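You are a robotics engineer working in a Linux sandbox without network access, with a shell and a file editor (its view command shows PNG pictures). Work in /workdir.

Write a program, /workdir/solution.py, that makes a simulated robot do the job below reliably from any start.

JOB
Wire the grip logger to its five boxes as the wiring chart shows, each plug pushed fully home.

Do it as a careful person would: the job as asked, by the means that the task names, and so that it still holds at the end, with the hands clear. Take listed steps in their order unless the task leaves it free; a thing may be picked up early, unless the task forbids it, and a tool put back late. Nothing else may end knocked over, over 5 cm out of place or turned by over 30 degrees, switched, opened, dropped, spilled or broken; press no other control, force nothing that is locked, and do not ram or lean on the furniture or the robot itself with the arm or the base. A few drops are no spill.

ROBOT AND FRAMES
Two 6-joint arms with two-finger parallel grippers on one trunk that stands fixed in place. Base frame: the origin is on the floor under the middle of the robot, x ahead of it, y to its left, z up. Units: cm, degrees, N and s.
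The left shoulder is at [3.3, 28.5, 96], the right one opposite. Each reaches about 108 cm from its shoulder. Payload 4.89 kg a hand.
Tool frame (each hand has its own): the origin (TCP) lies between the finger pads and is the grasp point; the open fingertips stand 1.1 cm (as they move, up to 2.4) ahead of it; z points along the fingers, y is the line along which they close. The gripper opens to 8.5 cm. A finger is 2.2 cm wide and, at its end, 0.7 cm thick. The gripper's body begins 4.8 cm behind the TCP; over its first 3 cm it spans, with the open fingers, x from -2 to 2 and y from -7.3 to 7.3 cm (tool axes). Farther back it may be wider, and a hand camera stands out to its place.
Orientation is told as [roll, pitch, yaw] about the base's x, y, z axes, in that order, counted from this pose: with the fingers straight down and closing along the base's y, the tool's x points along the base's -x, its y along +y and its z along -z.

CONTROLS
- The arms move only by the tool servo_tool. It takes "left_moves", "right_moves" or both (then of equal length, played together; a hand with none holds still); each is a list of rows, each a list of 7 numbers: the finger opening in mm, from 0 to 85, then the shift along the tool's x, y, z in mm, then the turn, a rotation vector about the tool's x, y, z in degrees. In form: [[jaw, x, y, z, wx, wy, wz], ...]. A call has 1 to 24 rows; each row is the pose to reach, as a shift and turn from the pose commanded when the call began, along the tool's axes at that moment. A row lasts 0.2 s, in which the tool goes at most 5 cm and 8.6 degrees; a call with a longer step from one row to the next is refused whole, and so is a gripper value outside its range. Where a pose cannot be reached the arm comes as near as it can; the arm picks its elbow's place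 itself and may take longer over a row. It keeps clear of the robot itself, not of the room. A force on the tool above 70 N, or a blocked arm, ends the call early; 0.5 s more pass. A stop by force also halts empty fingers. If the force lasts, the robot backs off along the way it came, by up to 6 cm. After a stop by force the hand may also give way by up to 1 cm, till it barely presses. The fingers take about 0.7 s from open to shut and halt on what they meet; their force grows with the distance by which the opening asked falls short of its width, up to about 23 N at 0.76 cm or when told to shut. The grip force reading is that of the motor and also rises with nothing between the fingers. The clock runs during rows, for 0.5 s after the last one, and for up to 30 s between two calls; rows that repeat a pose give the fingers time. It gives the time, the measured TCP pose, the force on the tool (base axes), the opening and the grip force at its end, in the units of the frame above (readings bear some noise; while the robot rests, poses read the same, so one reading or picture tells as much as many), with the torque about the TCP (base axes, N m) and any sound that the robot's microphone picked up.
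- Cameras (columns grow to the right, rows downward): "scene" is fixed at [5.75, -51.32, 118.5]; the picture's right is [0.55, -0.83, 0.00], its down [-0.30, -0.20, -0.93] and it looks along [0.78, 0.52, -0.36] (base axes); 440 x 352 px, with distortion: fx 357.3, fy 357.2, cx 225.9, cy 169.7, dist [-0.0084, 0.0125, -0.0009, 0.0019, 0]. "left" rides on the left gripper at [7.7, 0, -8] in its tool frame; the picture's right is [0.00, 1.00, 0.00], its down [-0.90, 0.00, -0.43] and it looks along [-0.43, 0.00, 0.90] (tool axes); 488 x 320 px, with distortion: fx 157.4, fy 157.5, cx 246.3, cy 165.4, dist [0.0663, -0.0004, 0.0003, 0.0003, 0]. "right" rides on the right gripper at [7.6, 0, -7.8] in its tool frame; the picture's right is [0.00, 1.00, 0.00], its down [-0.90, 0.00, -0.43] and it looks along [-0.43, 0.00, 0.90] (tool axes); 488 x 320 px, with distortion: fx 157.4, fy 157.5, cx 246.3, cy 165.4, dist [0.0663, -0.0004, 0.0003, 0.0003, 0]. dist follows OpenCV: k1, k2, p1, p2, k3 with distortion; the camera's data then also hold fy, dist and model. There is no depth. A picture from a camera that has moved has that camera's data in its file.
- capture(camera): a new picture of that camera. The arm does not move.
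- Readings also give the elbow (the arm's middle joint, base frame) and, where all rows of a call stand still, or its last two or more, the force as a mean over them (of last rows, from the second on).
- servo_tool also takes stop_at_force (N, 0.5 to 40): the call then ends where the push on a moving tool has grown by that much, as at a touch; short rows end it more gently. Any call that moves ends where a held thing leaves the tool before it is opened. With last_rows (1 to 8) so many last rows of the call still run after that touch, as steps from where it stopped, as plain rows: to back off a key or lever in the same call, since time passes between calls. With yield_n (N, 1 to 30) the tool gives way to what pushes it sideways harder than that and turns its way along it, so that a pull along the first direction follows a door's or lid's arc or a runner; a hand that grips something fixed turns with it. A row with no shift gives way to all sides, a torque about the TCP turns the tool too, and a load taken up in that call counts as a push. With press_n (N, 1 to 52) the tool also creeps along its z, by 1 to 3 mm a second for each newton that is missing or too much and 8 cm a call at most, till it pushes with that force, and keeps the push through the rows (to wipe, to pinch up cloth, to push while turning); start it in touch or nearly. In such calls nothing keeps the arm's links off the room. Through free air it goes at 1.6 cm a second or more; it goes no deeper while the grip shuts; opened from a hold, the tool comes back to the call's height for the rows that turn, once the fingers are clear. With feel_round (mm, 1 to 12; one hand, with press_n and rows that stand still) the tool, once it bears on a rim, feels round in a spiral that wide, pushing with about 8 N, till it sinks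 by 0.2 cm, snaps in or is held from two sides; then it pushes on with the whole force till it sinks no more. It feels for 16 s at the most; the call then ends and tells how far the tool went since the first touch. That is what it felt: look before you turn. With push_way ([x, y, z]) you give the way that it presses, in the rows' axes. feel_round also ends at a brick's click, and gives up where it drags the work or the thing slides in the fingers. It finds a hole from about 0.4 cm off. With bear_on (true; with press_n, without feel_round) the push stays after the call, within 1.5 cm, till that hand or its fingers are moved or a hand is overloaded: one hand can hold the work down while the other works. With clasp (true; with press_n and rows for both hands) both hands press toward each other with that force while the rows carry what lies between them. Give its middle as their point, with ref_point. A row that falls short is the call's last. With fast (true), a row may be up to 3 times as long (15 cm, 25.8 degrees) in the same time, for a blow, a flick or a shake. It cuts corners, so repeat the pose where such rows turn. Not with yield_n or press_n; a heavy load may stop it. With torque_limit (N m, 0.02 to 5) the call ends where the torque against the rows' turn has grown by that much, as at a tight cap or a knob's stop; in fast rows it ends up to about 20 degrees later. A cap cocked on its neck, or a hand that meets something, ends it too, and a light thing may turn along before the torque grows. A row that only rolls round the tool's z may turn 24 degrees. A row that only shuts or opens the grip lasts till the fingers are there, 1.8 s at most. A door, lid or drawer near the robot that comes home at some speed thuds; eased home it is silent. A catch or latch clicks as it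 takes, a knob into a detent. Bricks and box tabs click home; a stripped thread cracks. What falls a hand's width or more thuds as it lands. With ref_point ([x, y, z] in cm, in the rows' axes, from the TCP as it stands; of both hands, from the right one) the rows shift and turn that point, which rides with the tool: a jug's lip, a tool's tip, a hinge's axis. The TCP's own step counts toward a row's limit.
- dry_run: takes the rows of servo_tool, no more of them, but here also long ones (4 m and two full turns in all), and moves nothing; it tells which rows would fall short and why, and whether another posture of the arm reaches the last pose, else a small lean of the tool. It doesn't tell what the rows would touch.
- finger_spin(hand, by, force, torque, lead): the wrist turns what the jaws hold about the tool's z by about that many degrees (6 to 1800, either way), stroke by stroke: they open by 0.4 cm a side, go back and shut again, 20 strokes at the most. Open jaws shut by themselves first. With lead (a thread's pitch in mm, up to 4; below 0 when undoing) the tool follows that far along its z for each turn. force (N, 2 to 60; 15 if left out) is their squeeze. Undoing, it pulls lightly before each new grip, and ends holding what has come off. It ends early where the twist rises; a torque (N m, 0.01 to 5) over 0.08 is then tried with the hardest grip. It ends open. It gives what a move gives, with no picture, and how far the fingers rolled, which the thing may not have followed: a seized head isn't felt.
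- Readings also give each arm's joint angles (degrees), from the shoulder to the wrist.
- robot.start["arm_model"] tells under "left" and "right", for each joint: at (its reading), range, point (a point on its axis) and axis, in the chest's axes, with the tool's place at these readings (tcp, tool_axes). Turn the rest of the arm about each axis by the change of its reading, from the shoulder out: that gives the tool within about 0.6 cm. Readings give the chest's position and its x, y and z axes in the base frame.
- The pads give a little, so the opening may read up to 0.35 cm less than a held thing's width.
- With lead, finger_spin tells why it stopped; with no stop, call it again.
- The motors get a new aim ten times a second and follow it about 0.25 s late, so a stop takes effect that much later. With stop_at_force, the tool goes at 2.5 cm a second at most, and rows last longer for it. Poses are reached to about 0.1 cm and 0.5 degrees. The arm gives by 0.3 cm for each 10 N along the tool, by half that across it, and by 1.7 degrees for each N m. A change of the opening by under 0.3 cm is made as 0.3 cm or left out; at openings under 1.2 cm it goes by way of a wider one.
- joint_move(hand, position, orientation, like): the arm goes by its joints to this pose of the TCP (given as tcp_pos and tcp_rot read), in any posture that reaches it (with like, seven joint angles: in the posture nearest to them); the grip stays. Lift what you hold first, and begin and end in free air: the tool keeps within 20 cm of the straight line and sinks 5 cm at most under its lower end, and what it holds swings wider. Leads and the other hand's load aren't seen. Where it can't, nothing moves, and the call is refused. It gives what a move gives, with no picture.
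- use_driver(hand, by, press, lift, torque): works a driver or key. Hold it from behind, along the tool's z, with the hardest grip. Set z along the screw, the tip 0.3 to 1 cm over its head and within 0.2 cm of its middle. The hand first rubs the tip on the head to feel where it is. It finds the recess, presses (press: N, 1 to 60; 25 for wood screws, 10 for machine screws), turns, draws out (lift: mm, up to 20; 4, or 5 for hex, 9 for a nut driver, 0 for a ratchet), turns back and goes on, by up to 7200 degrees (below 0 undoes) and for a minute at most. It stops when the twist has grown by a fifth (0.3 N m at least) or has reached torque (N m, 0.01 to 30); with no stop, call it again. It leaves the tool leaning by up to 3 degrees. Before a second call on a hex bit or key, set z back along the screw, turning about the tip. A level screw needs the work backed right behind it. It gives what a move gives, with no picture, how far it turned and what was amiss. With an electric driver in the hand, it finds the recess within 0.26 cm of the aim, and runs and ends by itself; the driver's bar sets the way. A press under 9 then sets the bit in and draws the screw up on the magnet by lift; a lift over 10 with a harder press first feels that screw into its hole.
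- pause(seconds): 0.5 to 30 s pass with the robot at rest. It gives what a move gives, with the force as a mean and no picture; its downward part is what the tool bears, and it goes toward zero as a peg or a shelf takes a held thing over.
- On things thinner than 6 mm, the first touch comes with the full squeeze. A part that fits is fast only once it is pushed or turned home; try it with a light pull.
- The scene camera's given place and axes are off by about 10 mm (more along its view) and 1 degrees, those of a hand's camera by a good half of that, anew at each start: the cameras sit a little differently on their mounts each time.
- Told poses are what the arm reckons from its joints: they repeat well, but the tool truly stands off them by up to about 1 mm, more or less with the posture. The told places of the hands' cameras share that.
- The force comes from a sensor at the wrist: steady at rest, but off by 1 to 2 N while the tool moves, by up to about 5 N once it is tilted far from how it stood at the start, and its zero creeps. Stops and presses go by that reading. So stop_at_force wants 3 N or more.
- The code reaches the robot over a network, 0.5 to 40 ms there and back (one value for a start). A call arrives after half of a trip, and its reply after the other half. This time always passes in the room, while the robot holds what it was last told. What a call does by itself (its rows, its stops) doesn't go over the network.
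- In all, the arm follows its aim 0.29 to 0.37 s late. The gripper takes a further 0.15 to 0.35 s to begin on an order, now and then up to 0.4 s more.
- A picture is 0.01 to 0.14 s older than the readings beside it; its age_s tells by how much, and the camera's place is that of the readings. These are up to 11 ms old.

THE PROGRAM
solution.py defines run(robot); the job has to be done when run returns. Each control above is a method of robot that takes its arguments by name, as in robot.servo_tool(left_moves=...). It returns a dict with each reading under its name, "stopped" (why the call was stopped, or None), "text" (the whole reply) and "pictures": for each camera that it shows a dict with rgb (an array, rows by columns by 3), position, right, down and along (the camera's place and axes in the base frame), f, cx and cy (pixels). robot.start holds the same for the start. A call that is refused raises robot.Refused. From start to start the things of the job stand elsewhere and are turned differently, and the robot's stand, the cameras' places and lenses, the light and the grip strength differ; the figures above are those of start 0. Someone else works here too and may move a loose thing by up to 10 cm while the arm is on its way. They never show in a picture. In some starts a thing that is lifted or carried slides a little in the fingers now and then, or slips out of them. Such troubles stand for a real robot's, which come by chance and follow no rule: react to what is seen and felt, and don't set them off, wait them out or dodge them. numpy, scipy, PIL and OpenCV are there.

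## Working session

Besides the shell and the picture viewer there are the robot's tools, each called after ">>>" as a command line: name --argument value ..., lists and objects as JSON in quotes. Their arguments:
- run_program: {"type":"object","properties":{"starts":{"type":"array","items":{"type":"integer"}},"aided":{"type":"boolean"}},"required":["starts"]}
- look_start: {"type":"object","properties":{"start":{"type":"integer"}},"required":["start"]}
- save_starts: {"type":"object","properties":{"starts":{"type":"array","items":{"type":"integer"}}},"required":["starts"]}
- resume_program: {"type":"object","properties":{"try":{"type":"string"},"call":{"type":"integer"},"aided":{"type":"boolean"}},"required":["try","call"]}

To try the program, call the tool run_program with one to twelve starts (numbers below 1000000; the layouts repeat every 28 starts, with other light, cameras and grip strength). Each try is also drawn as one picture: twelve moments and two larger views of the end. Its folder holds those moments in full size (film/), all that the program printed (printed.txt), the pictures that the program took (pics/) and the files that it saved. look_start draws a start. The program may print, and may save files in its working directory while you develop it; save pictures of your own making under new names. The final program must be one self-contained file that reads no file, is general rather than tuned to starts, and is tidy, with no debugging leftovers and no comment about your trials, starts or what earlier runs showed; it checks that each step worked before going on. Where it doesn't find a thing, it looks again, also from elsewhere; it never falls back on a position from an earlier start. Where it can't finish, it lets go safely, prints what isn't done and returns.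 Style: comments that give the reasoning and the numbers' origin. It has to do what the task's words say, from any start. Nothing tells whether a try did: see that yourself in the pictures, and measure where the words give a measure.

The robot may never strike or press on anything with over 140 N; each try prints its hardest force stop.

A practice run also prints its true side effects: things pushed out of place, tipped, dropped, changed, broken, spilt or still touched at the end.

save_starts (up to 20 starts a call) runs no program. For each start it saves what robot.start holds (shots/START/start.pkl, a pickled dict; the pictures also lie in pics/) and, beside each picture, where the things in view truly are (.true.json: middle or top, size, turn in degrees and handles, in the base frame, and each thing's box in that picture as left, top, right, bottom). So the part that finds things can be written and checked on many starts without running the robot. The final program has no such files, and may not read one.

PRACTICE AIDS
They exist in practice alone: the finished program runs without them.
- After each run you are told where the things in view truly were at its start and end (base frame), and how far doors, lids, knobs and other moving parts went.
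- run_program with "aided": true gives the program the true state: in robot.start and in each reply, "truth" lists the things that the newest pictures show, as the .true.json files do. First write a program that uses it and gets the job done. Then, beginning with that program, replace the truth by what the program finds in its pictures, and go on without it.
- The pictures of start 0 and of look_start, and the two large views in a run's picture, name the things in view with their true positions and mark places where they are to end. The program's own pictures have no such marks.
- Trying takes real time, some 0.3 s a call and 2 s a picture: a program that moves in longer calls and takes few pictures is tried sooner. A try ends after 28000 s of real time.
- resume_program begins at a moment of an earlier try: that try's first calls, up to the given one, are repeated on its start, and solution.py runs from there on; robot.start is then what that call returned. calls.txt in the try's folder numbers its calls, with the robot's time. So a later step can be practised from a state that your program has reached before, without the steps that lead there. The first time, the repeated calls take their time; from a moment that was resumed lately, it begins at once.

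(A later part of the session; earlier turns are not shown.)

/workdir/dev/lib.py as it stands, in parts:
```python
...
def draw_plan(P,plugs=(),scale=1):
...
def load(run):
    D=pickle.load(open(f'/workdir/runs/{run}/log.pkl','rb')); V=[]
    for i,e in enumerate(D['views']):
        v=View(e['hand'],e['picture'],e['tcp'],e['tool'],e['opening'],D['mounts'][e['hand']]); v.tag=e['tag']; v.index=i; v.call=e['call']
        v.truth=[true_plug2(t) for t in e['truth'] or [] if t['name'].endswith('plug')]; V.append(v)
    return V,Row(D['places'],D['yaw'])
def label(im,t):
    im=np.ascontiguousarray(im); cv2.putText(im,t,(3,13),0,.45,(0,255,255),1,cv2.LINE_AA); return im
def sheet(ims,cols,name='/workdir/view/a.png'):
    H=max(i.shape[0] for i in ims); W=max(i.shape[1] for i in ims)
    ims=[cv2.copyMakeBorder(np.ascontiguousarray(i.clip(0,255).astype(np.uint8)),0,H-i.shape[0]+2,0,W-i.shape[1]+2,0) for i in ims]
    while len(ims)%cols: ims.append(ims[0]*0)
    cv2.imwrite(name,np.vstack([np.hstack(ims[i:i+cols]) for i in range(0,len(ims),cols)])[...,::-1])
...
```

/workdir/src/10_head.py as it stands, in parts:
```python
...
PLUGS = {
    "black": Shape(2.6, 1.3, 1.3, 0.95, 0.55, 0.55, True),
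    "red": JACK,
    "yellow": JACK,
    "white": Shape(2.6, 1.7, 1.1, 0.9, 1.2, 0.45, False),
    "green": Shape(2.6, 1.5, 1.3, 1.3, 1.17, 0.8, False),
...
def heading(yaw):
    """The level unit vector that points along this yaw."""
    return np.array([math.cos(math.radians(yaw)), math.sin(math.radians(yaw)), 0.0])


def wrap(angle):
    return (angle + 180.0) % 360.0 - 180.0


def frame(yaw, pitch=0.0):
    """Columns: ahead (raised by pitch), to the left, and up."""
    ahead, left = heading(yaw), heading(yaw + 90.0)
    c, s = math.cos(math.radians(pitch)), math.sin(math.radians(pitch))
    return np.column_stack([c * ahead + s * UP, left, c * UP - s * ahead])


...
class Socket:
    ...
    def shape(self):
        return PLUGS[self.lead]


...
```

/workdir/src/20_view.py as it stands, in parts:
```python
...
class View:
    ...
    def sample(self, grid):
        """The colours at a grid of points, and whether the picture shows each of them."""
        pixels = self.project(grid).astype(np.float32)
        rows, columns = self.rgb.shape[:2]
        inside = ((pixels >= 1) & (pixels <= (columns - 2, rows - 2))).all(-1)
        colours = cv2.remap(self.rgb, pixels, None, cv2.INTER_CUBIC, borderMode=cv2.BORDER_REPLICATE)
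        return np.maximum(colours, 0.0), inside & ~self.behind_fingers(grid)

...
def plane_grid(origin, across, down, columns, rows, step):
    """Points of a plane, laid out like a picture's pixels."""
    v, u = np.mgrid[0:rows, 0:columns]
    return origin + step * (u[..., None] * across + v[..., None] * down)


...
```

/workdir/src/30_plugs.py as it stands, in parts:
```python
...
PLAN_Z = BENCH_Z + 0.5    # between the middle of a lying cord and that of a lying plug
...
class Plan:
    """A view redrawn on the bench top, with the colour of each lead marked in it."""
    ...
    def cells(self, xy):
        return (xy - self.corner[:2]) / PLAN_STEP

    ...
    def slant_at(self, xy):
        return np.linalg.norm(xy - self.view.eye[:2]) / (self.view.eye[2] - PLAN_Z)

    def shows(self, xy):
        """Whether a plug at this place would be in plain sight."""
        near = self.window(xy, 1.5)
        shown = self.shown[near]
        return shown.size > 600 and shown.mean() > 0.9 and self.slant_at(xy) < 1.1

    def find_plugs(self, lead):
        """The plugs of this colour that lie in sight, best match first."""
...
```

```bash
cd /workdir; cat src/60_job.py; cat dev/build.py dev/hooks.py
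```

```text
# ------------------------------------------------------------------ the job

OVERVIEW_X, OVERVIEW_Z = -20.0, BENCH_Z + 26.0    # of the camera; x counts from the row's front
PARKED = {hand: Pose(np.array([52.0, 45.0 * side_of(hand), 100.0]), 0.0) for hand in HANDS}
# For each hand, the views that fix the sockets: the camera's place from the logger's middle socket
# (ahead, to the left, up), then yaw and tilt. The wide angles between them give the depth.
SURVEY = {
    "left": (((-18.5, 33.0, 12.5), -35.0, 38.0), ((-19.0, 21.0, 9.0), 0.0, 42.0),
             ((-18.5, 9.0, 12.5), 30.0, 38.0), ((-14.5, 16.0, 19.5), 0.0, 10.0)),
    "right": (((-18.5, -12.0, 12.5), -35.0, 38.0), ((-19.0, -23.0, 9.0), 0.0, 42.0),
              ((-18.5, -35.0, 12.5), 35.0, 38.0), ((-14.5, -22.0, 19.5), 0.0, 10.0)),
}
SWEEP = {"left": (8.0, 32.0), "right": (-16.0, -40.0)}    # overviews, along the row


class Job:
    def __init__(self, robot):
        self.rig = Rig(robot)
        self.row = None
        self.loose = []       # the plugs last seen lying on the bench
        self.plans = []
        self.last_lead = None

    # ---- looking

    def look_with_both(self, poses):
        self.rig.follow({hand: [pose] for hand, pose in poses.items()})
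        return [self.rig.look(hand) for hand in poses]

    def overview(self, y):
        return camera_pose((self.row.middle[0] + OVERVIEW_X, y, OVERVIEW_Z), 0.0, 5.0)

    def survey(self):
        """Find the sockets and correct the cameras' mounts. True if that worked."""
        views = []
        for aside, back in ((20.0, 0.0), (32.0, 3.0), (14.0, 5.0)):
            views += self.look_with_both({
                hand: camera_pose((ROW_X - 20.0 - back, aside * side_of(hand) - 4.0, BENCH_Z + 17.0), 0.0, 32.0)
                for hand in HANDS})
            self.row = find_row(views)
            if self.row:
                break
        else:
            return False
        for stops in zip(SURVEY["left"], SURVEY["right"]):
            views += self.look_with_both({hand: camera_pose(self.row.middle + eye, yaw, tilt)
                                          for hand, (eye, yaw, tilt) in zip(HANDS, stops)})
        overviews = self.sweep()
        self.row, self.rig.mounts, agreeing = adjust(views + overviews, self.row)
        note("survey", self.row.middle, self.row.yaw, self.rig.mounts, agreeing)  #D
        for view in overviews:
            self.take_stock(view)
        return min(agreeing.values()) >= 10

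    def sweep(self):
        return [view for ys in zip(SWEEP["left"], SWEEP["right"]) for view in self.look_with_both(
            {hand: self.overview(self.row.middle[1] + y) for hand, y in zip(HANDS, ys)})]

    def open_sockets(self, lead):
        return [s for s in self.row.sockets if s.lead == lead and not s.filled]

    def take_stock(self, view, leads=PLUGS):
        """Bring the list of loose plugs up to date with what a view shows."""
        plan = Plan(view, self.row)
        self.plans = self.plans[-7:] + [plan]
        for lead in leads:
            wanted = len(self.open_sockets(lead))
            found = plan.find_plugs(lead) if wanted else []
            for plug in found:
                plug.match -= 0.15 * plan.slant_at(plug.centre[:2])
            known = [p for p in self.loose if p.lead == lead]
            for old in known:
                same = [p for p in found if np.linalg.norm(p.centre - old.centre) < 1.5]
                if same:
                    same[0].failures = old.failures
                elif not plan.shows(old.centre[:2]):
                    found.append(old)
            found.sort(key=lambda p: -p.match)
            self.loose = [p for p in self.loose if p.lead != lead] + found[:wanted]
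        note_plugs(self, view)  #D
        return plan

    # ---- moving about

    def bring(self, hand, pose):
        """Take a hand to a pose over the bench, and the other one out of its way."""
        rig, other = self.rig, HANDS[hand == "left"]
        paths = {}
        for name, goal in ((hand, pose), (other, PARKED[other])):
            now = rig.pose(name)
            if name == hand or not rig.is_at(name, goal, 1.0):
                paths[name] = [now.at_height(TRAVEL_Z), goal] if now.place[2] < TRAVEL_Z - 1.0 else [goal]
        return rig.follow(paths)

    def look_over(self, hand, y):
        self.rig.jaws[hand] = 8.5
        self.bring(hand, self.overview(y))
        self.take_stock(self.rig.look(hand))

    # ---- choosing

    def choose(self):
        """The plug and the socket that are best to do next, or None."""
        options = []
        for plug in self.loose:
            grasps = grasps_of(plug, self.row)
            partner = next((p for p in self.loose if p.lead == plug.lead and p is not plug), None)
            for socket in self.open_sockets(plug.lead):
                grasp = grasp_for(socket, grasps, self.row)
                if not grasps or socket.failures > 5:
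                    continue
                cost = (grasp.cost if grasp else 15.0) + 10.0 * (plug.failures + socket.failures)
                cost += 0.1 * np.linalg.norm(socket.place - plug.centre)
                if partner:
                    # The further the socket is from the lead's other plug, the more that is dragged.
                    cost += 0.4 * max(np.linalg.norm(socket.place - partner.centre) - 12.0, 0.0)
                cost += 4.0 * list(PLUGS).index(plug.lead) - 20.0 * (plug.lead == self.last_lead)
                options.append((cost, plug, socket))
        return min(options, key=lambda option: option[0])[1:] if options else None

    # ---- handling a plug

    def plan_grasp(self, plug, socket):
        grasps = grasps_of(plug, self.row)
        return grasp_for(socket, grasps, self.row) or next(iter(grasps), None)

    def aim(self, plug, socket):
        """Hover over the plug until a picture from right above confirms the grasp."""
        for _ in range(4):
            grasp = self.plan_grasp(plug, socket)
            if grasp is None:
                return None
            hand, above = grasp.hand, grasp.pose.at_height(TRAVEL_Z)
            spots = [above.moved(ahead * heading(above.yaw)) for ahead in (7.0, 4.5, 2.0, 0.0)]
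            self.rig.jaws[hand] = grasp.opening
            self.bring(hand, next(s for s in spots if in_reach(hand, within_spin(hand, s))))
            self.take_stock(self.rig.look(hand), [plug.lead])
            seen = [p for p in self.loose if p.lead == plug.lead]
            if not seen:
                return None
            old, plug = plug, min(seen, key=lambda p: np.linalg.norm(p.centre - plug.centre))
            if plug is old:
                self.loose.remove(plug)
                return None
            fresh = self.plan_grasp(plug, socket)
            if fresh and fresh.hand == hand and np.linalg.norm(plug.centre - old.centre) < 4.0:
                return fresh
        return None

    def pick(self, grasp):
        """Pinch the plug. True if the fingers hold something as wide as its body."""
        rig, hand, pose = self.rig, grasp.hand, grasp.pose
        note("pick", grasp.plug.lead, hand, pose.place, round(pose.yaw), pose.tilt, grasp.backwards)  #D
        arrived = (rig.move(hand, pose.at_height(TRAVEL_Z), pose.moved(3.5 * UP))
                   and rig.move(hand, pose, step=0.5, stop_at_force=12.0))
        note_hand(rig, hand, "down")  #D
        if arrived:
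            width = rig.set_jaws(hand, 0.0)
            note_hand(rig, hand, "shut", look=True)  #D
            grasp.offset[2] = grasp.plug.centre[2] - rig.tool(hand)[0][2]
            if abs(width - grasp.plug.shape.width) < 0.15:
                return True
            rig.set_jaws(hand, max(grasp.opening, width + 0.8))
        rig.move(hand, rig.pose(hand).at_height(TRAVEL_Z))
        return False

    def holds(self, grasp):
        return abs(self.rig.width(grasp.hand) - grasp.plug.shape.width) < 0.2

    def carry(self, grasp, pose):
        """Lift the plug and bring it down to 3 cm over the pose. True if it is still held."""
        rig, hand = self.rig, grasp.hand
        arrived = rig.move(hand, rig.pose(hand).at_height(TRAVEL_Z), pose.at_height(TRAVEL_Z),
                           pose.moved(3.0 * UP), step=3.0)
        note_hand(rig, hand, "carried", look=True)  #D
        return arrived and self.holds(grasp)

    def insert(self, grasp, socket):
        """Push the held plug into the socket. True if it went as deep as it should."""
        rig, hand, row = self.rig, grasp.hand, self.row
        before = grasp.before(socket, row)
        home = grasp.carrying(seated_plug(socket, row))

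        def short_of_home():
            return (home.place - rig.tool(hand)[0]) @ row.inward

        if not (self.carry(grasp, before) and rig.move(hand, before, step=0.5, stop_at_force=10.0)):
            return False
        note_hand(rig, hand, "before", look=True)  #D
        pin = socket.shape.pin
        rig.move(hand, home.moved(-(pin + 0.25) * row.inward))
        note_hand(rig, hand, "near", home.place)  #D
        # The arm gives 1 mm for 3 N, so a pin that meets the plate here presses with about 15 N.
        rig.nudge(hand, 0.8 * row.inward, 4)
        note_hand(rig, hand, "probe", home.place)  #D
        if short_of_home() > pin - 0.25 or not self.holds(grasp):
            note_hand(rig, hand, "blocked", look=True)  #D
            rig.nudge(hand, -1.5 * row.inward, 3)
            return False
        rest = pin - 0.55 + 0.75
        rig.nudge(hand, rest * row.inward, math.ceil(rest / 0.3), stop_at_force=32.0)
        note_hand(rig, hand, "push", home.place)  #D
        deep = abs(short_of_home()) < 0.4
        rig.nudge(hand, -0.5 * row.inward, 2)
        note_hand(rig, hand, "ease", home.place, look=True)  #D
        return deep

    def let_go(self, grasp):
        rig, hand = self.rig, grasp.hand
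        rig.set_jaws(hand, grasp.plug.shape.width + 1.0)
        clear = rig.pose(hand).moved(-0.4 * self.row.inward + 0.5 * UP)
        rig.move(hand, clear, clear.moved(-1.5 * self.row.inward).at_height(TRAVEL_Z), step=3.0)

    def free_spot(self, grasp, socket):
        """Where to lay the held plug, so that it can be taken again for the socket."""
        shape, options = grasp.plug.shape, []
        for depth, aside, yaw in itertools.product((9.0, 12.0, 15.0, 18.0), range(-15, 16, 3),
                                                   (0.0, -45.0, 45.0, -90.0, 90.0)):
            centre = socket.place + self.row.axes @ (-depth, aside, 0.0)
            centre[2] = BENCH_Z + shape.height / 2
            spot = Plug(grasp.plug.lead, centre, yaw)
            pose = grasp.carrying(spot)
            if in_reach(grasp.hand, pose, pose.at_height(TRAVEL_Z)):
                cost = 0.1 * math.hypot(depth - 9.0, aside) + abs(yaw) / 45.0 + 5.0 * self.clutter(spot)
                options.append((cost, spot, pose))
        for _, spot, pose in sorted(options, key=lambda option: option[0]):
            if (has_room(pose, grasp.opening, self.row)
                    and grasp_for(socket, grasps_of(spot, self.row), self.row)):
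                return spot
        return grasp.plug

    def clutter(self, spot):
        """The area (cm2) of leads round a spot, by the newest plan that shows it."""
        for plan in reversed(self.plans):
            if plan.shows(spot.centre[:2]):
                near = plan.window(spot.centre[:2], 5.0)
                along, across, _ = np.moveaxis((plan.grid[near] - spot.centre) @ spot.axes, -1, 0)
                area = (np.abs(across) < 2.4) & (along > -3.0) & (along < spot.shape.length / 2 + spot.shape.pin)
                return sum(colour[near][area].sum() for colour in plan.colours.values()) * PLAN_STEP ** 2
        return 3.0

    def lay_down(self, grasp, socket):
        """Lay the held plug flat on a free spot."""
        rig, hand = self.rig, grasp.hand
        spot = self.free_spot(grasp, socket)
        note("lay", spot.centre, spot.yaw)  #D
        pose = within_spin(hand, grasp.carrying(spot))
        self.carry(grasp, pose)
        rig.move(hand, pose.moved(0.05 * UP), step=0.4, stop_at_force=6.0)
        rig.set_jaws(hand, grasp.opening)
        rig.move(hand, rig.pose(hand).at_height(TRAVEL_Z))
        self.loose.append(spot)

    def attempt(self, plug, socket):
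        """Take one plug to one socket, or at least to a better place."""
        self.last_lead = plug.lead
        grasp = self.aim(plug, socket)
        if grasp is None:
            plug.failures += 1
            return
        hand, plug = grasp.hand, grasp.plug
        if not self.pick(grasp):
            plug.failures += 1
            self.look_over(hand, plug.centre[1])
            return
        self.loose.remove(plug)
        if not grasp.reaches(socket, self.row):
            self.lay_down(grasp, socket)
        elif self.insert(grasp, socket):
            self.let_go(grasp)
            socket.filled = True
            self.rig.move(hand, camera_pose(socket.place + (-5.0, 0.0, 14.5), 0.0, 25.0))  #D
            note_hand(self.rig, hand, "seated " + socket.name, look=True)  #D
        else:
            socket.failures += 1
            if self.holds(grasp):
                self.lay_down(grasp, socket)
        others = [p.centre[1] for p in self.loose if p.lead == plug.lead]
        self.look_over(hand, np.mean(others + [socket.place[1]]))

    def wire(self):
        searches = 0
        for _ in range(40):
            if all(socket.filled for socket in self.row.sockets):
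                return
            task = self.choose()
            if task:
                note("TASK", task[0].lead, task[0].centre, round(task[0].yaw), task[1].name)  #D
                self.attempt(*task)
                continue
            searches += 1
            if searches > 3:
                return
            self.rig.jaws = dict.fromkeys(HANDS, 8.5)
            for view in self.sweep():
                self.take_stock(view)

    def withdraw(self):
        rig = self.rig
        rig.follow({hand: [rig.pose(hand).at_height(max(TRAVEL_Z, rig.pose(hand).place[2])), PARKED[hand]]
                    for hand in HANDS})


def run(robot):
    job = Job(robot)
    if job.survey():
        job.wire()
        missing = [f"{s.lead} lead in {s.name}" for s in job.row.sockets if not s.filled]
    else:
        missing = ["everything, as the sockets weren't found"]
    job.withdraw()
    print("Not done: " + ", ".join(missing) if missing else "All ten plugs are home.")
import glob, sys, re
text = ''.join(open(f).read().rstrip('\n') + '\n' for f in sorted(glob.glob('/workdir/src/*.py')))
text = re.sub(r'\n+(# -{20})', r'\n\n\n\1', text)
if sys.argv[1] == 'final':
    text = ''.join(l for l in text.splitlines(True) if not l.rstrip().endswith('#D'))
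else:
    text += open('/workdir/dev/hooks.py').read()
    if len(sys.argv) > 2: text += '\n' + open(sys.argv[2]).read()
compile(text, 'solution.py', 'exec')
open('/workdir/solution.py', 'w').write(text)
print(len(text.splitlines()), 'lines')


import pickle as _pk, traceback as _tb
np.set_printoptions(suppress=True, linewidth=250, precision=2)
_LOG = []; _S = {}
def note(*a):
    clock = _S['rig'].reading['clock'] if 'rig' in _S else 0
    with open('dev.txt', 'a') as f: print('%5.0f c%d' % (clock, _S.get('n', 0)), *a, file=f)
def _true(t):
    lead = t['name'].split()[0]; sh = PLUGS[lead]; yaw = wrap(t['yaw'] + 90)
    return Plug(lead, np.array(t['centre'], float) + frame(yaw, 90 - t['tilt'])[:, 0] * (RELIEF - sh.pin) / 2, yaw, pitch=90 - t['tilt'])
def _truth():
    return [_true(t) for t in _S.get('truth') or [] if t['name'].endswith('plug')]
def note_plugs(job, view):
    T = view.truth; out = []
    for p in job.loose:
        Q = [q for q in T if q.lead == p.lead]
        s = '%s(%.0f,%.0f,%.0f)%.2f' % (p.lead[0], p.centre[0], p.centre[1], p.yaw, p.match)
        if Q:
            q = min(Q, key=lambda q: np.linalg.norm(q.centre - p.centre)); d = (p.centre - q.centre) @ q.axes
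            if np.linalg.norm(d) < 6 and (np.abs(d).max() > .3 or abs(wrap(p.yaw - q.yaw)) > 8): s += '[!%.1f %.1f %.1f %.0f]' % (*d, wrap(p.yaw - q.yaw))
        out.append(s)
    note('  stock v%d' % view.index, ' '.join(out))
def note_hand(rig, hand, tag, home=None, look=False):
    tcp, axes = rig.tool(hand); r = rig.reading; s = ''
    if home is not None: s += ' rel ' + str(tcp - home)
    if look:
        v = rig.look(hand); _LOG[-1]['tag'] = tag; s += ' v%d' % v.index
        Q = [q for q in v.truth if np.linalg.norm(q.centre - tcp) < (14 if tag.startswith('seated') else 5)]
        if Q:
            q = min(Q, key=lambda q: np.linalg.norm(q.centre - tcp)); yaw = r[hand + '_tcp_rot'][2]
            s += ' TRUE %s %s off %s dyaw %.0f pitch %.0f' % (q.lead, q.centre, (q.centre - tcp) @ frame(yaw), wrap(q.yaw - yaw), q.pitch)
    note('   ', tag, tcp, 'F', rig.force(hand), 'w', rig.width(hand), (r['stopped'] or '')[:50], s)
class _Spy:
    def __init__(s, robot): s.robot = robot; s.start = robot.start; s.Refused = robot.Refused
    def __getattr__(s, name):
        def call(**kw):
            r = getattr(s.robot, name)(**kw); _S['n'] = _S.get('n', 0) + 1
            if name == 'capture': _S['truth'] = r.get('truth'); _S['pic'] = r['pictures'][kw['camera']]
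            elif r.get('stopped'): note('    STOP', r['stopped'][:200])
            if name != 'capture':
                for l in r['text'].split('\n'):
                    if any(k in l for k in ('sound', 'click', 'thud', 'short', 'feel', 'felt')): note('    TEXT', l[:200])
            return r
        return call
_look = Rig.look
def _spy_look(rig, hand):
    _S['rig'] = rig
    v = _look(rig, hand); v.truth = _truth(); v.index = len(_LOG)
    p = {k: x for k, x in _S['pic'].items()}
    _LOG.append(dict(hand=hand, picture=p, tcp=v.tcp, tool=v.tool, opening=v.opening, truth=_S['truth'], call=_S['n'], tag=''))
    return v
Rig.look = _spy_look
_init = Job.__init__
def _spy_init(job, robot):
    _init(job, robot); _S['job'] = job; _S['rig'] = job.rig
Job.__init__ = _spy_init
_run = run
def run(robot):
    try:
        _run(_Spy(robot))
    except Exception:
        note(_tb.format_exc()); print(_tb.format_exc()[-600:])
    job = _S['job']
    _pk.dump(dict(views=_LOG, mounts=job.rig.mounts, places=job.row and [s.place for s in job.row.sockets], yaw=job.row and job.row.yaw), open('log.pkl', 'wb'))
```

```bash
cd /workdir; cat dev/lib.py dev/show.py dev/mock.py dev/story.py; ls runs/009_start0 runs/009_start0/film | head -50
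```

```text
import glob, pickle, json, sys, time
import numpy as np
np.set_printoptions(suppress=True, linewidth=200, precision=2)
for f in sorted(glob.glob('/workdir/src/*.py')):
    exec(compile(open(f).read(), f, 'exec'))
def load_old(s):
    L = pickle.load(open(f'/workdir/runs/006_start{s}/log.pkl', 'rb'))
    return [View(p['cam'], p, p['pos'], p['R'], 8.5, np.zeros(6)) for p in L]
def start_truth(s):
    T = {}
    for c in ('scene', 'left', 'right'):
        for t in json.load(open(f'/workdir/shots/{s%28}/pics/000_{c}.true.json'))['things']:
            if 'plug' in t['name']: T[(t['name'], tuple(t['centre']))] = t
    return list(T.values())
def true_plug(t):
    lead=t['name'].split()[0]; sh=PLUGS[lead]; yaw=wrap(t['yaw']+90)
    c=np.array(t['centre'],float)+heading(yaw)*(RELIEF-sh.pin)/2
    return Plug(lead,c,yaw,pitch=90-t['tilt'])
COL={'red':(255,0,0),'yellow':(255,255,0),'green':(0,255,0),'black':(80,80,255),'white':(255,255,255)}
def draw_plan(P,plugs=(),scale=1):
    a=(P.tint*130).clip(0,255); a[~P.shown]*=.4
    b=np.zeros_like(a)+P.shown[...,None]*30
    for k,c in P.colours.items(): b+=c[...,None]*np.array(COL[k])
    out=[]
    for im in (a,b):
        im=cv2.resize(im.clip(0,255).astype(np.uint8),None,fx=scale,fy=scale,interpolation=cv2.INTER_CUBIC)
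        for p in plugs:
            for part in p.parts():
                h=cv2.convexHull(np.round(((P.cells(P.cast(part))+.5)*scale-.5)*16).astype(np.int32)); cv2.polylines(im,[h],True,(0,255,255),1,cv2.LINE_AA,4)
        out.append(im.transpose(1,0,2)[::-1,::-1])
    return out
def true_plug2(t):
    lead = t['name'].split()[0]; sh = PLUGS[lead]; yaw = wrap(t['yaw'] + 90)
    return Plug(lead, np.array(t['centre'], float) + frame(yaw, 90 - t['tilt'])[:, 0] * (RELIEF - sh.pin) / 2, yaw, pitch=90 - t['tilt'])
def load(run):
    D=pickle.load(open(f'/workdir/runs/{run}/log.pkl','rb')); V=[]
    for i,e in enumerate(D['views']):
        v=View(e['hand'],e['picture'],e['tcp'],e['tool'],e['opening'],D['mounts'][e['hand']]); v.tag=e['tag']; v.index=i; v.call=e['call']
        v.truth=[true_plug2(t) for t in e['truth'] or [] if t['name'].endswith('plug')]; V.append(v)
    return V,Row(D['places'],D['yaw'])
def label(im,t):
    im=np.ascontiguousarray(im); cv2.putText(im,t,(3,13),0,.45,(0,255,255),1,cv2.LINE_AA); return im
def sheet(ims,cols,name='/workdir/view/a.png'):
    H=max(i.shape[0] for i in ims); W=max(i.shape[1] for i in ims)
    ims=[cv2.copyMakeBorder(np.ascontiguousarray(i.clip(0,255).astype(np.uint8)),0,H-i.shape[0]+2,0,W-i.shape[1]+2,0) for i in ims]
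    while len(ims)%cols: ims.append(ims[0]*0)
    cv2.imwrite(name,np.vstack([np.hstack(ims[i:i+cols]) for i in range(0,len(ims),cols)])[...,::-1])
def raw(v,box=(60,320,114,374),scale=1.5):
    im=v.rgb[::-1,::-1][box[0]:box[1],box[2]:box[3]].astype(np.uint8)
    return label(cv2.resize(im,None,fx=scale,fy=scale,interpolation=cv2.INTER_CUBIC),'v%d %s'%(v.index,v.tag))
exec(open('/workdir/dev/lib.py').read())
ims=[]
for a in sys.argv[2:]:
    run,idx=a.split(':'); V,row=load(run)
    ims+=[raw(V[int(i)]) for i in idx.split(',')]
sheet(ims,int(sys.argv[1]))
# kinematic stand-in: real pictures for the survey, true plug list afterwards
import sys, pickle, os, random
os.makedirs('/tmp/mock', exist_ok=True); os.chdir('/tmp/mock'); open('dev.txt', 'w').close()
exec(compile(open('/workdir/solution.py').read(), 'solution.py', 'exec'))
import json
s = int(sys.argv[1]); fail = float(sys.argv[2]) if len(sys.argv) > 2 else 0; random.seed(s)
T = {}
for c in ('scene', 'left', 'right'):
    for t in json.load(open(f'/workdir/shots/{s}/pics/000_{c}.true.json'))['things']:
        if 'plug' in t['name']: T[tuple(t['centre'])] = _true(t)
P = list(T.values()); y0 = (-2, -12, -7, 3)[s % 4]
class Mock:
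    Refused = RuntimeError
    def __init__(m):
        m.start = pickle.load(open(f'/workdir/shots/{s}/start.pkl', 'rb')); m.r = {k: v for k, v in m.start.items()}; m.held = {}
        m.R = {h: np.diag([-1., 1, -1]) for h in HANDS}
    def servo_tool(m, **kw):
        m.r = dict(m.r); m.r['stopped'] = None; m.r['text'] = ''
        for h in HANDS:
            rows = kw.get(h + '_moves')
            if not rows: continue
            assert 1 <= len(rows) <= 24, len(rows)
            a = np.vstack([np.zeros(7), rows]); assert (a[:, 0] >= 0).all() and (a[:, 0] <= 85).all()
            assert np.linalg.norm(np.diff(a[:, 1:4], axis=0), axis=1).max() <= 50
            Q = Rotation.from_rotvec(a[:, 4:], degrees=True); d = np.degrees((Q[:-1].inv() * Q[1:]).magnitude()); assert d.max() <= 8.6, d
            assert np.linalg.norm(np.diff(a[:, 4:], axis=0), axis=1).max() <= 9.5, a
            p = np.array(m.r[h + '_tcp_pos']) + m.R[h] @ a[-1, 1:4] / 10; m.R[h] = m.R[h] @ Q[-1].as_matrix()
            if h in m.held and p[2] < 81: p[0] = min(p[0], 84.7)
            m.r[h + '_tcp_pos'] = list(p); e = Rotation.from_matrix(m.R[h] * (-1, 1, -1)).as_euler('xyz', degrees=True); m.r[h + '_tcp_rot'] = list(e)
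            jaw = a[-1, 0] / 10
            if jaw < .1 and h not in m.held:
                q = [q for q in P if np.linalg.norm(q.centre - p) < 3.2]
                if q and random.random() >= fail: m.held[h] = (q[0], (q[0].centre - p) @ frame(e[2]), 180 * round(wrap(q[0].yaw - e[2]) / 180)); P.remove(q[0])
            if h in m.held:
                q, off, turn = m.held[h]; q.centre = p + frame(e[2]) @ off; q.yaw = wrap(e[2] + turn)
                if jaw > q.shape.width or random.random() < fail / 6:
                    del m.held[h]
                    if q.centre[0] < 84 or jaw < .1: q.centre[2] = 74 + q.shape.height / 2; q.centre[0] = min(q.centre[0], 80); P.append(q)
                else: jaw = q.shape.width
            m.r[h + '_width'] = jaw; m.r['clock'] += .2 * len(rows) + .5
        return m.r
    def capture(m, camera):
        h = camera; p = dict(m.start['pictures'][h]); R = m.R[h]
        p.update(position=np.array(m.r[h + '_tcp_pos']) + R @ CAMERA_AT, right=R @ (0, 1, 0), down=R @ (-.9, 0, -.43), along=R @ (-.43, 0, .9))
        p['rgb'] = p['rgb'] * 0 + 120
        return dict(pictures={h: p})
ROW = lambda: Row([np.array([86.5, y0 + o, 77.6]) for _, _, o in CHART])
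find_row = lambda views: ROW()
adjust = lambda views, row: (row, dict.fromkeys(HANDS, np.zeros(6)), dict.fromkeys(HANDS, 30))
Plan.find_plugs = lambda plan, lead: [Plug(q.lead, q.centre.copy(), q.yaw) for q in P if q.lead == lead and plan.slant_at(q.centre[:2]) < 1.2]
if os.path.exists('/workdir/dev/mock_extra.py'): exec(open('/workdir/dev/mock_extra.py').read())
run(Mock()); print('clock', _S['rig'].reading['clock'], 'calls', _S['n'], 'views', len(_LOG))
import sys,re
# one line per attempt
for run in sys.argv[1:]:
    print('==',run); cur=''
    for l in open('/workdir/runs/'+run+'/dev.txt'):
        l=re.sub(r'\s+',' ',l.strip()).replace('[ ','[').replace(' ]',']'); w=l.split(' ')
        if len(w)<3: continue
        k=w[2]; v=re.search(r' (v\d+)',l); v=v.group(1) if v else ''
        off=re.search(r'off \[(\S+) (\S+) (\S+)\] dyaw (\S+) pitch (\S+)',l); off='(%.1f %.1f %s %s)'%(float(off[1]),float(off[3]),off[4],off[5]) if off else ''
        F=re.search(r'F \[(\S+) (\S+) (\S+)\] w (\S+)',l); rel=re.search(r'rel \[(\S+)',l)
        if k=='TASK':
            if cur: print(cur)
            m=re.search(r'TASK (\w+) \[(\S+) (\S+) \S+\] (.*)',l); cur='%s %s %s(%.0f,%.0f) %s:'%(w[0],w[1],m[1],float(m[2]),float(m[3]),m[4])
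        elif k=='pick': cur+=' '+w[4][0].upper()+' '+' '.join(w[8:]).replace(' False','').replace('.0','')
        elif k=='down' and float(F[3])>3: cur+=' downF%s'%F[3]
        elif k=='shut': cur+=' shut w%s %s%s'%(F[4],v,off)
        elif k=='before': cur+=' bef%s%s'%(off,' w'+F[4] if float(F[4])<1 else '')
        elif k=='blocked': cur+=' BLOCKED '+v
        elif k=='push': cur+=' push %s %s'%(F[1],rel[1])
        elif k=='seated':
            m=re.search(r'TRUE \w+ \[(\S+)',l); cur+=' seated %s %s'%(m[1] if m else '',v)
        elif k=='lay': cur+=' lay'
        elif k=='STOP': cur+=' STOP:'+l.split(':',1)[-1][:22]
        elif k.isupper() and k not in ('TEXT',) or k.startswith('*'): cur+=' '+' '.join(w[2:])
        elif k in ('Traceback','File') or 'Error' in l: print(l)
    print(cur)
runs/009_start0:
calls.txt
dev.txt
film
film.png
log.pkl
pics
printed.txt
solution.py

runs/009_start0/film:
00_0s.png
01_54s.png
02_86s.png
03_126s.png
04_167s.png
05_237s.png
06_301s.png
07_421s.png
08_521s.png
09_723s.png
10_847s.png
11_983s.png
```

View /workdir/start0/pics/000_scene.png

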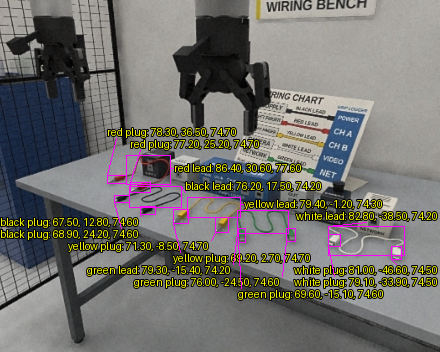

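```bash
cd /workdir; export OMP_NUM_THREADS=1 OPENBLAS_NUM_THREADS=1; cat > dev/t6.py <<'EOF'
exec(open('/workdir/dev/lib.py').read())
ims=[]
for run in sys.argv[1:]:
    V,row=load(run)
    # mosaic of the four sweeps
    W=np.zeros((300,1200,3)); Wt=np.zeros((300,1200,1))+1e-6
    grid=plane_grid(np.array([91,row.middle[1]+55,PLAN_Z]),heading(-90),heading(180),1200,300,0.1)
    for v in V[10:14]:
        c,sh=v.sample(grid); w=sh/(1+(np.linalg.norm(grid[...,:2]-v.eye[:2],axis=-1)/8)**8)
        W+=c*w[...,None]; Wt+=w[...,None]
    ims.append(W/Wt)
sheet(ims,1)
EOF
python3 dev/t6.py 009_start0 009_start1 009_start2 009_start3; for i in 0 1 2 3; do python3 - <<EOF
exec(open('/workdir/dev/lib.py').read())
V,row=load('009_start$i'); print(len(V))
EOF
done
```

```text
200
145
95
120
```

View /workdir/view/a.png

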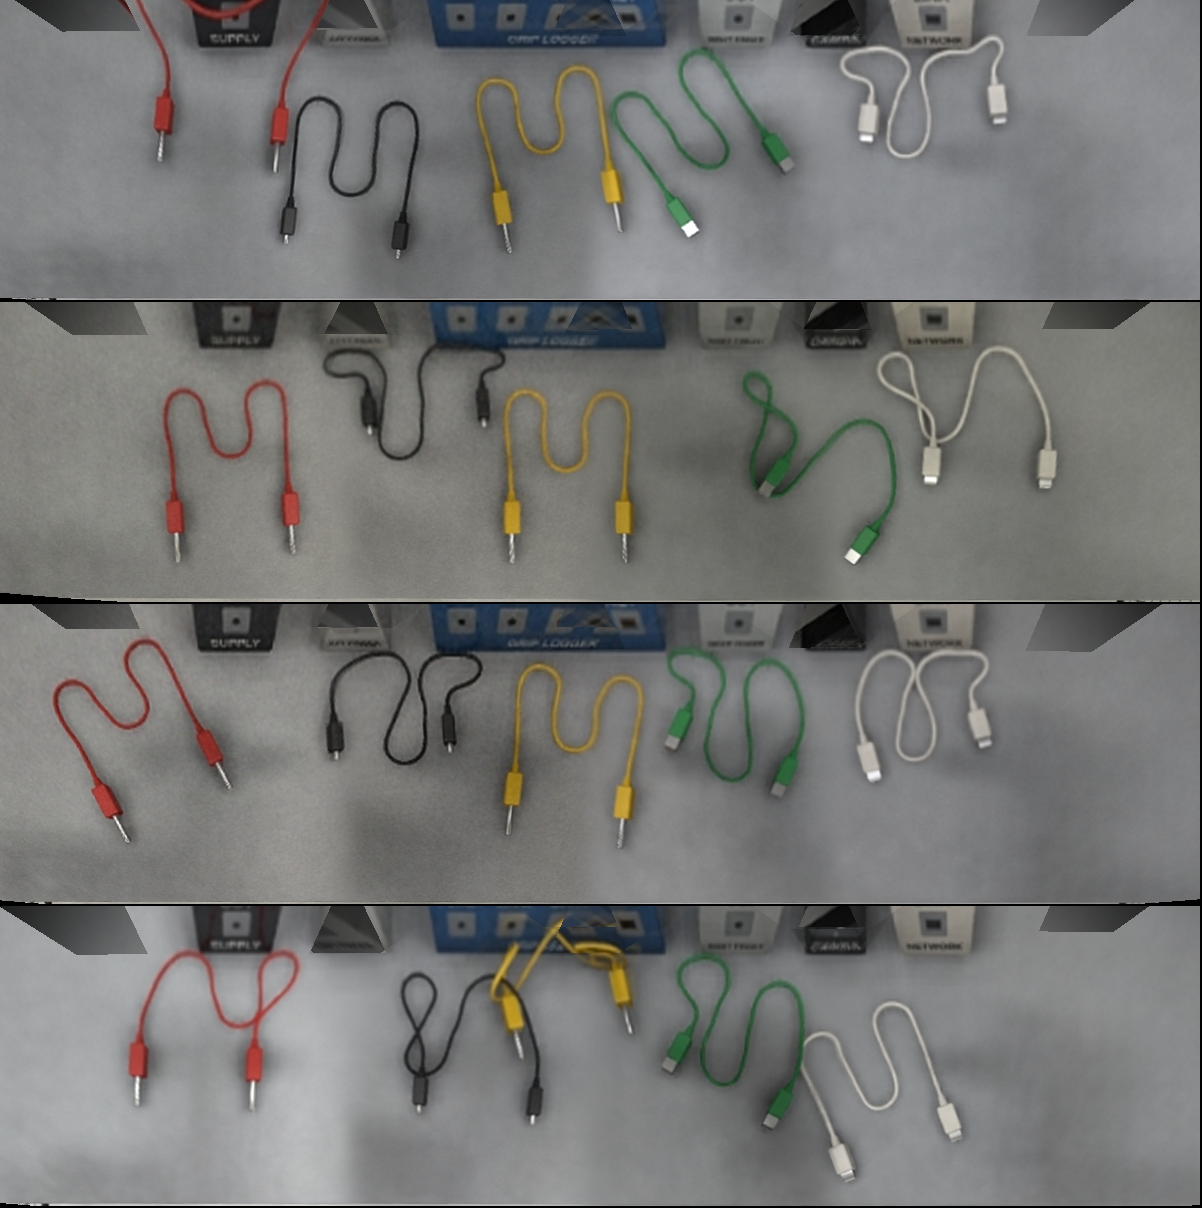

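```bash
cd /workdir; export OMP_NUM_THREADS=1 OPENBLAS_NUM_THREADS=1; cat > dev/bench.py <<'EOF'
# detector benchmark: python3 dev/bench.py RUN... ; writes /tmp/bench_RUN.pkl
exec(open('/workdir/dev/lib.py').read())
import os
leads=os.environ.get('LEADS','black,red,yellow,white,green').split(',')
for run in sys.argv[1:]:
    V,row=load(run); R=[]; t0=time.time(); last={}
    for v in V[10:]:
        if v.tag or v.tcp[2]<86: continue
        for s in row.sockets: s.filled=any(q.lead==s.lead and np.linalg.norm(q.centre-s.place)<2.6 and q.centre[2]>77 for q in v.truth)
        P=Plan(v,row)
        for lead in leads:
            T=[q for q in v.truth if q.lead==lead and q.centre[2]<76.2]
            if not any(P.shows(q.centre[:2]) for q in T): continue
            key=tuple(np.round([*v.eye,*[x for q in T for x in q.centre]]))
            if key in last: continue
            last[key]=1
            F=P.find_plugs(lead)
            R.append((run,v.index,lead,[(q.centre,q.yaw,q.pitch,P.shows(q.centre[:2]),P.slant_at(q.centre[:2])) for q in T],[(p.centre,p.yaw,p.match,getattr(p,'sure',0),getattr(p,'on_side',False)) for p in F]))
    pickle.dump(R,open('/tmp/bench_%s.pkl'%run,'wb')); print(run,len(R),round(time.time()-t0))
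EOF
cat > dev/bench_rep.py <<'EOF'
exec(open('/workdir/dev/lib.py').read())
R=[r for f in sorted(glob.glob('/tmp/bench_*.pkl')) for r in pickle.load(open(f,'rb'))]
bad=[]
for lead in PLUGS:
    E=[];miss=0;flip=0;n=0;fp=[];tm=[];off=0
    for run,i,l,T,F in R:
        if l!=lead: continue
        for c,yaw,pitch,shown,slant in T:
            if not shown: continue
            n+=1; G=[f for f in F if np.linalg.norm((f[0]-c)[:2])<1.6]
            if not G: miss+=1; bad.append((run,i,lead,c,'miss')); continue
            f=G[0]; d=(f[0]-c)@frame(yaw); a=wrap(f[1]-yaw); tm.append(f[2])
            if abs(a)>90: flip+=1; bad.append((run,i,lead,c,'flip %.2f %.2f'%(f[2],f[3]))); continue
            if abs(d[0])>.4 or abs(d[1])>.3 or abs(a)>10: off+=1; bad.append((run,i,lead,c,'off %.1f %.1f %.0f m%.2f'%(d[0],d[1],a,f[2])))
            else: E.append((d[0],d[1],a))
        for f in F:
            if all(np.linalg.norm((f[0]-t[0])[:2])>1.6 for t in T):
                fp.append(f[2])
                if f[2]>.6: bad.append((run,i,lead,f[0],'FP %.2f'%f[2]))
    if n: print(lead,'n',n,'miss',miss,'flip',flip,'off',off,'mean',np.mean(E,0),'sd',np.std(E,0),'match pct',np.percentile(tm,[5,25,50]),'FP',len(fp),np.sort(fp)[::-1][:6])
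pickle.dump(bad,open('/tmp/bad.pkl','wb'))
if len(sys.argv)>1:
    sel=[b for b in bad if any(k in b[2]+b[4] for k in sys.argv[1].split(','))]; print(len(sel))
    sel=sel[::max(1,len(sel)//24+(len(sel)%24>0))][:24]; C={}; ims=[]
    for run,i,lead,c,why in sel:
        if run not in C: C[run]=load(run)
        V,row=C[run]; v=V[i]
        for s in row.sockets: s.filled=any(q.lead==s.lead and np.linalg.norm(q.centre-s.place)<2.6 and q.centre[2]>77 for q in v.truth)
        P=Plan(v,row); F=[p for p in P.find_plugs(lead)]
        a,b=draw_plan(P,(),2)[0],draw_plan(P,F,2)[1]
        u,w=(P.cells(c[:2])*2).astype(int); u=a.shape[0]-u; w=a.shape[1]-w
        crop=lambda im:np.pad(im,((70,70),(70,70),(0,0)))[u:u+140,w:w+140]
        ims.append(label(np.hstack([crop(a),crop(b)]),'%s:%d %s'%(run[-4:].replace('art',''),i,why)))
    sheet(ims,4)
EOF
(python3 dev/bench.py 009_start0 009_start2 & python3 dev/bench.py 009_start1 009_start3; wait); python3 dev/bench_rep.py black
```

```text
009_start0 123 94
009_start2 67 60
009_start1 86 83
009_start3 121 108
black n 128 miss 40 flip 2 off 5 mean [-0.14 -0.08 -0.46] sd [0.1  0.11 1.16] match pct [0.55 0.64 0.69] FP 0 []
red n 54 miss 0 flip 2 off 0 mean [-0.11 -0.02 -0.31] sd [0.09 0.09 0.63] match pct [0.81 0.85 0.9 ] FP 0 []
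yellow n 89 miss 0 flip 1 off 27 mean [-0.19 -0.04  0.5 ] sd [0.1  0.11 1.69] match pct [0.62 0.77 0.9 ] FP 4 [0.53 0.52 0.5  0.5 ]
white n 142 miss 37 flip 22 off 28 mean [-0.09  0.03 -0.3 ] sd [0.1  0.14 2.04] match pct [0.52 0.69 0.76] FP 1 [0.66]
green n 127 miss 5 flip 2 off 22 mean [-0.13 -0.03  0.13] sd [0.11 0.11 1.67] match pct [0.54 0.75 0.86] FP 3 [0.6  0.59 0.54]
47
```

View /workdir/view/a.png

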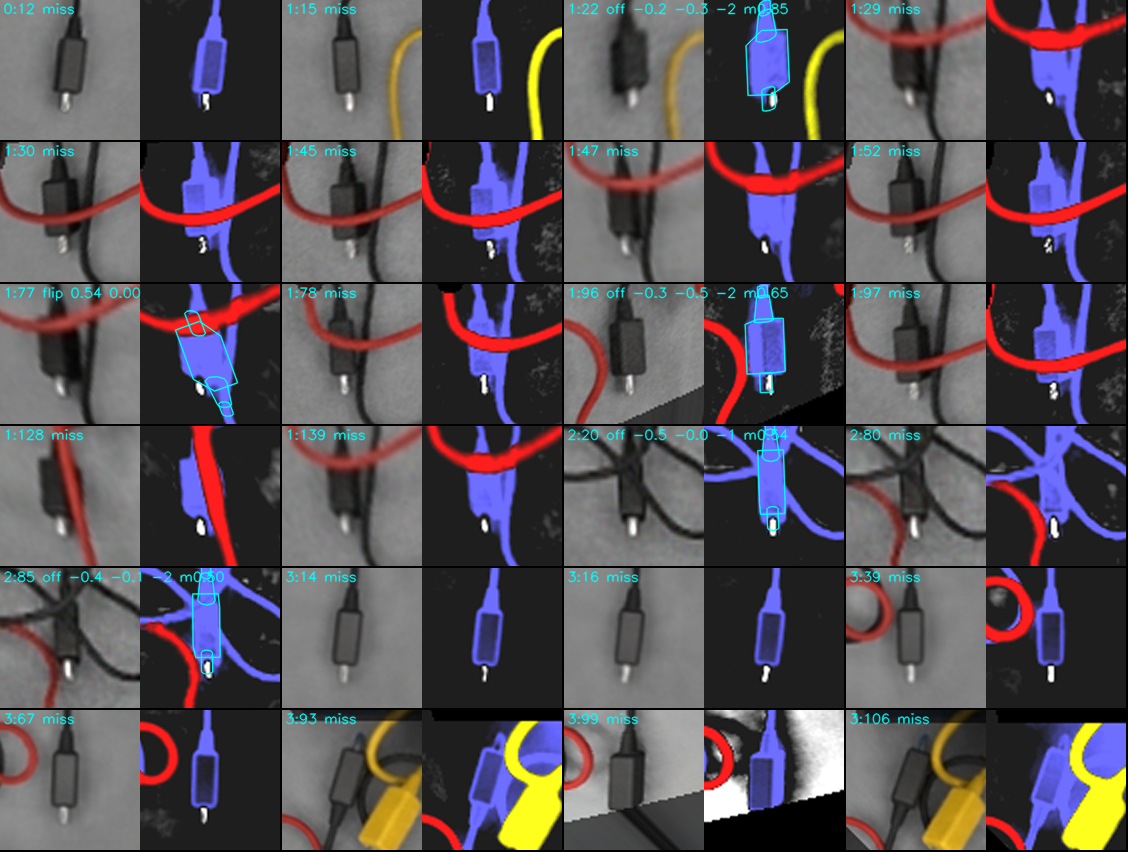

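```bash
cd /workdir; export OMP_NUM_THREADS=1 OPENBLAS_NUM_THREADS=1; python3 dev/bench_rep.py white >/dev/null; cp view/a.png view/b.png; python3 dev/bench_rep.py yellow,green,red | tail -1
```

```text
59
```

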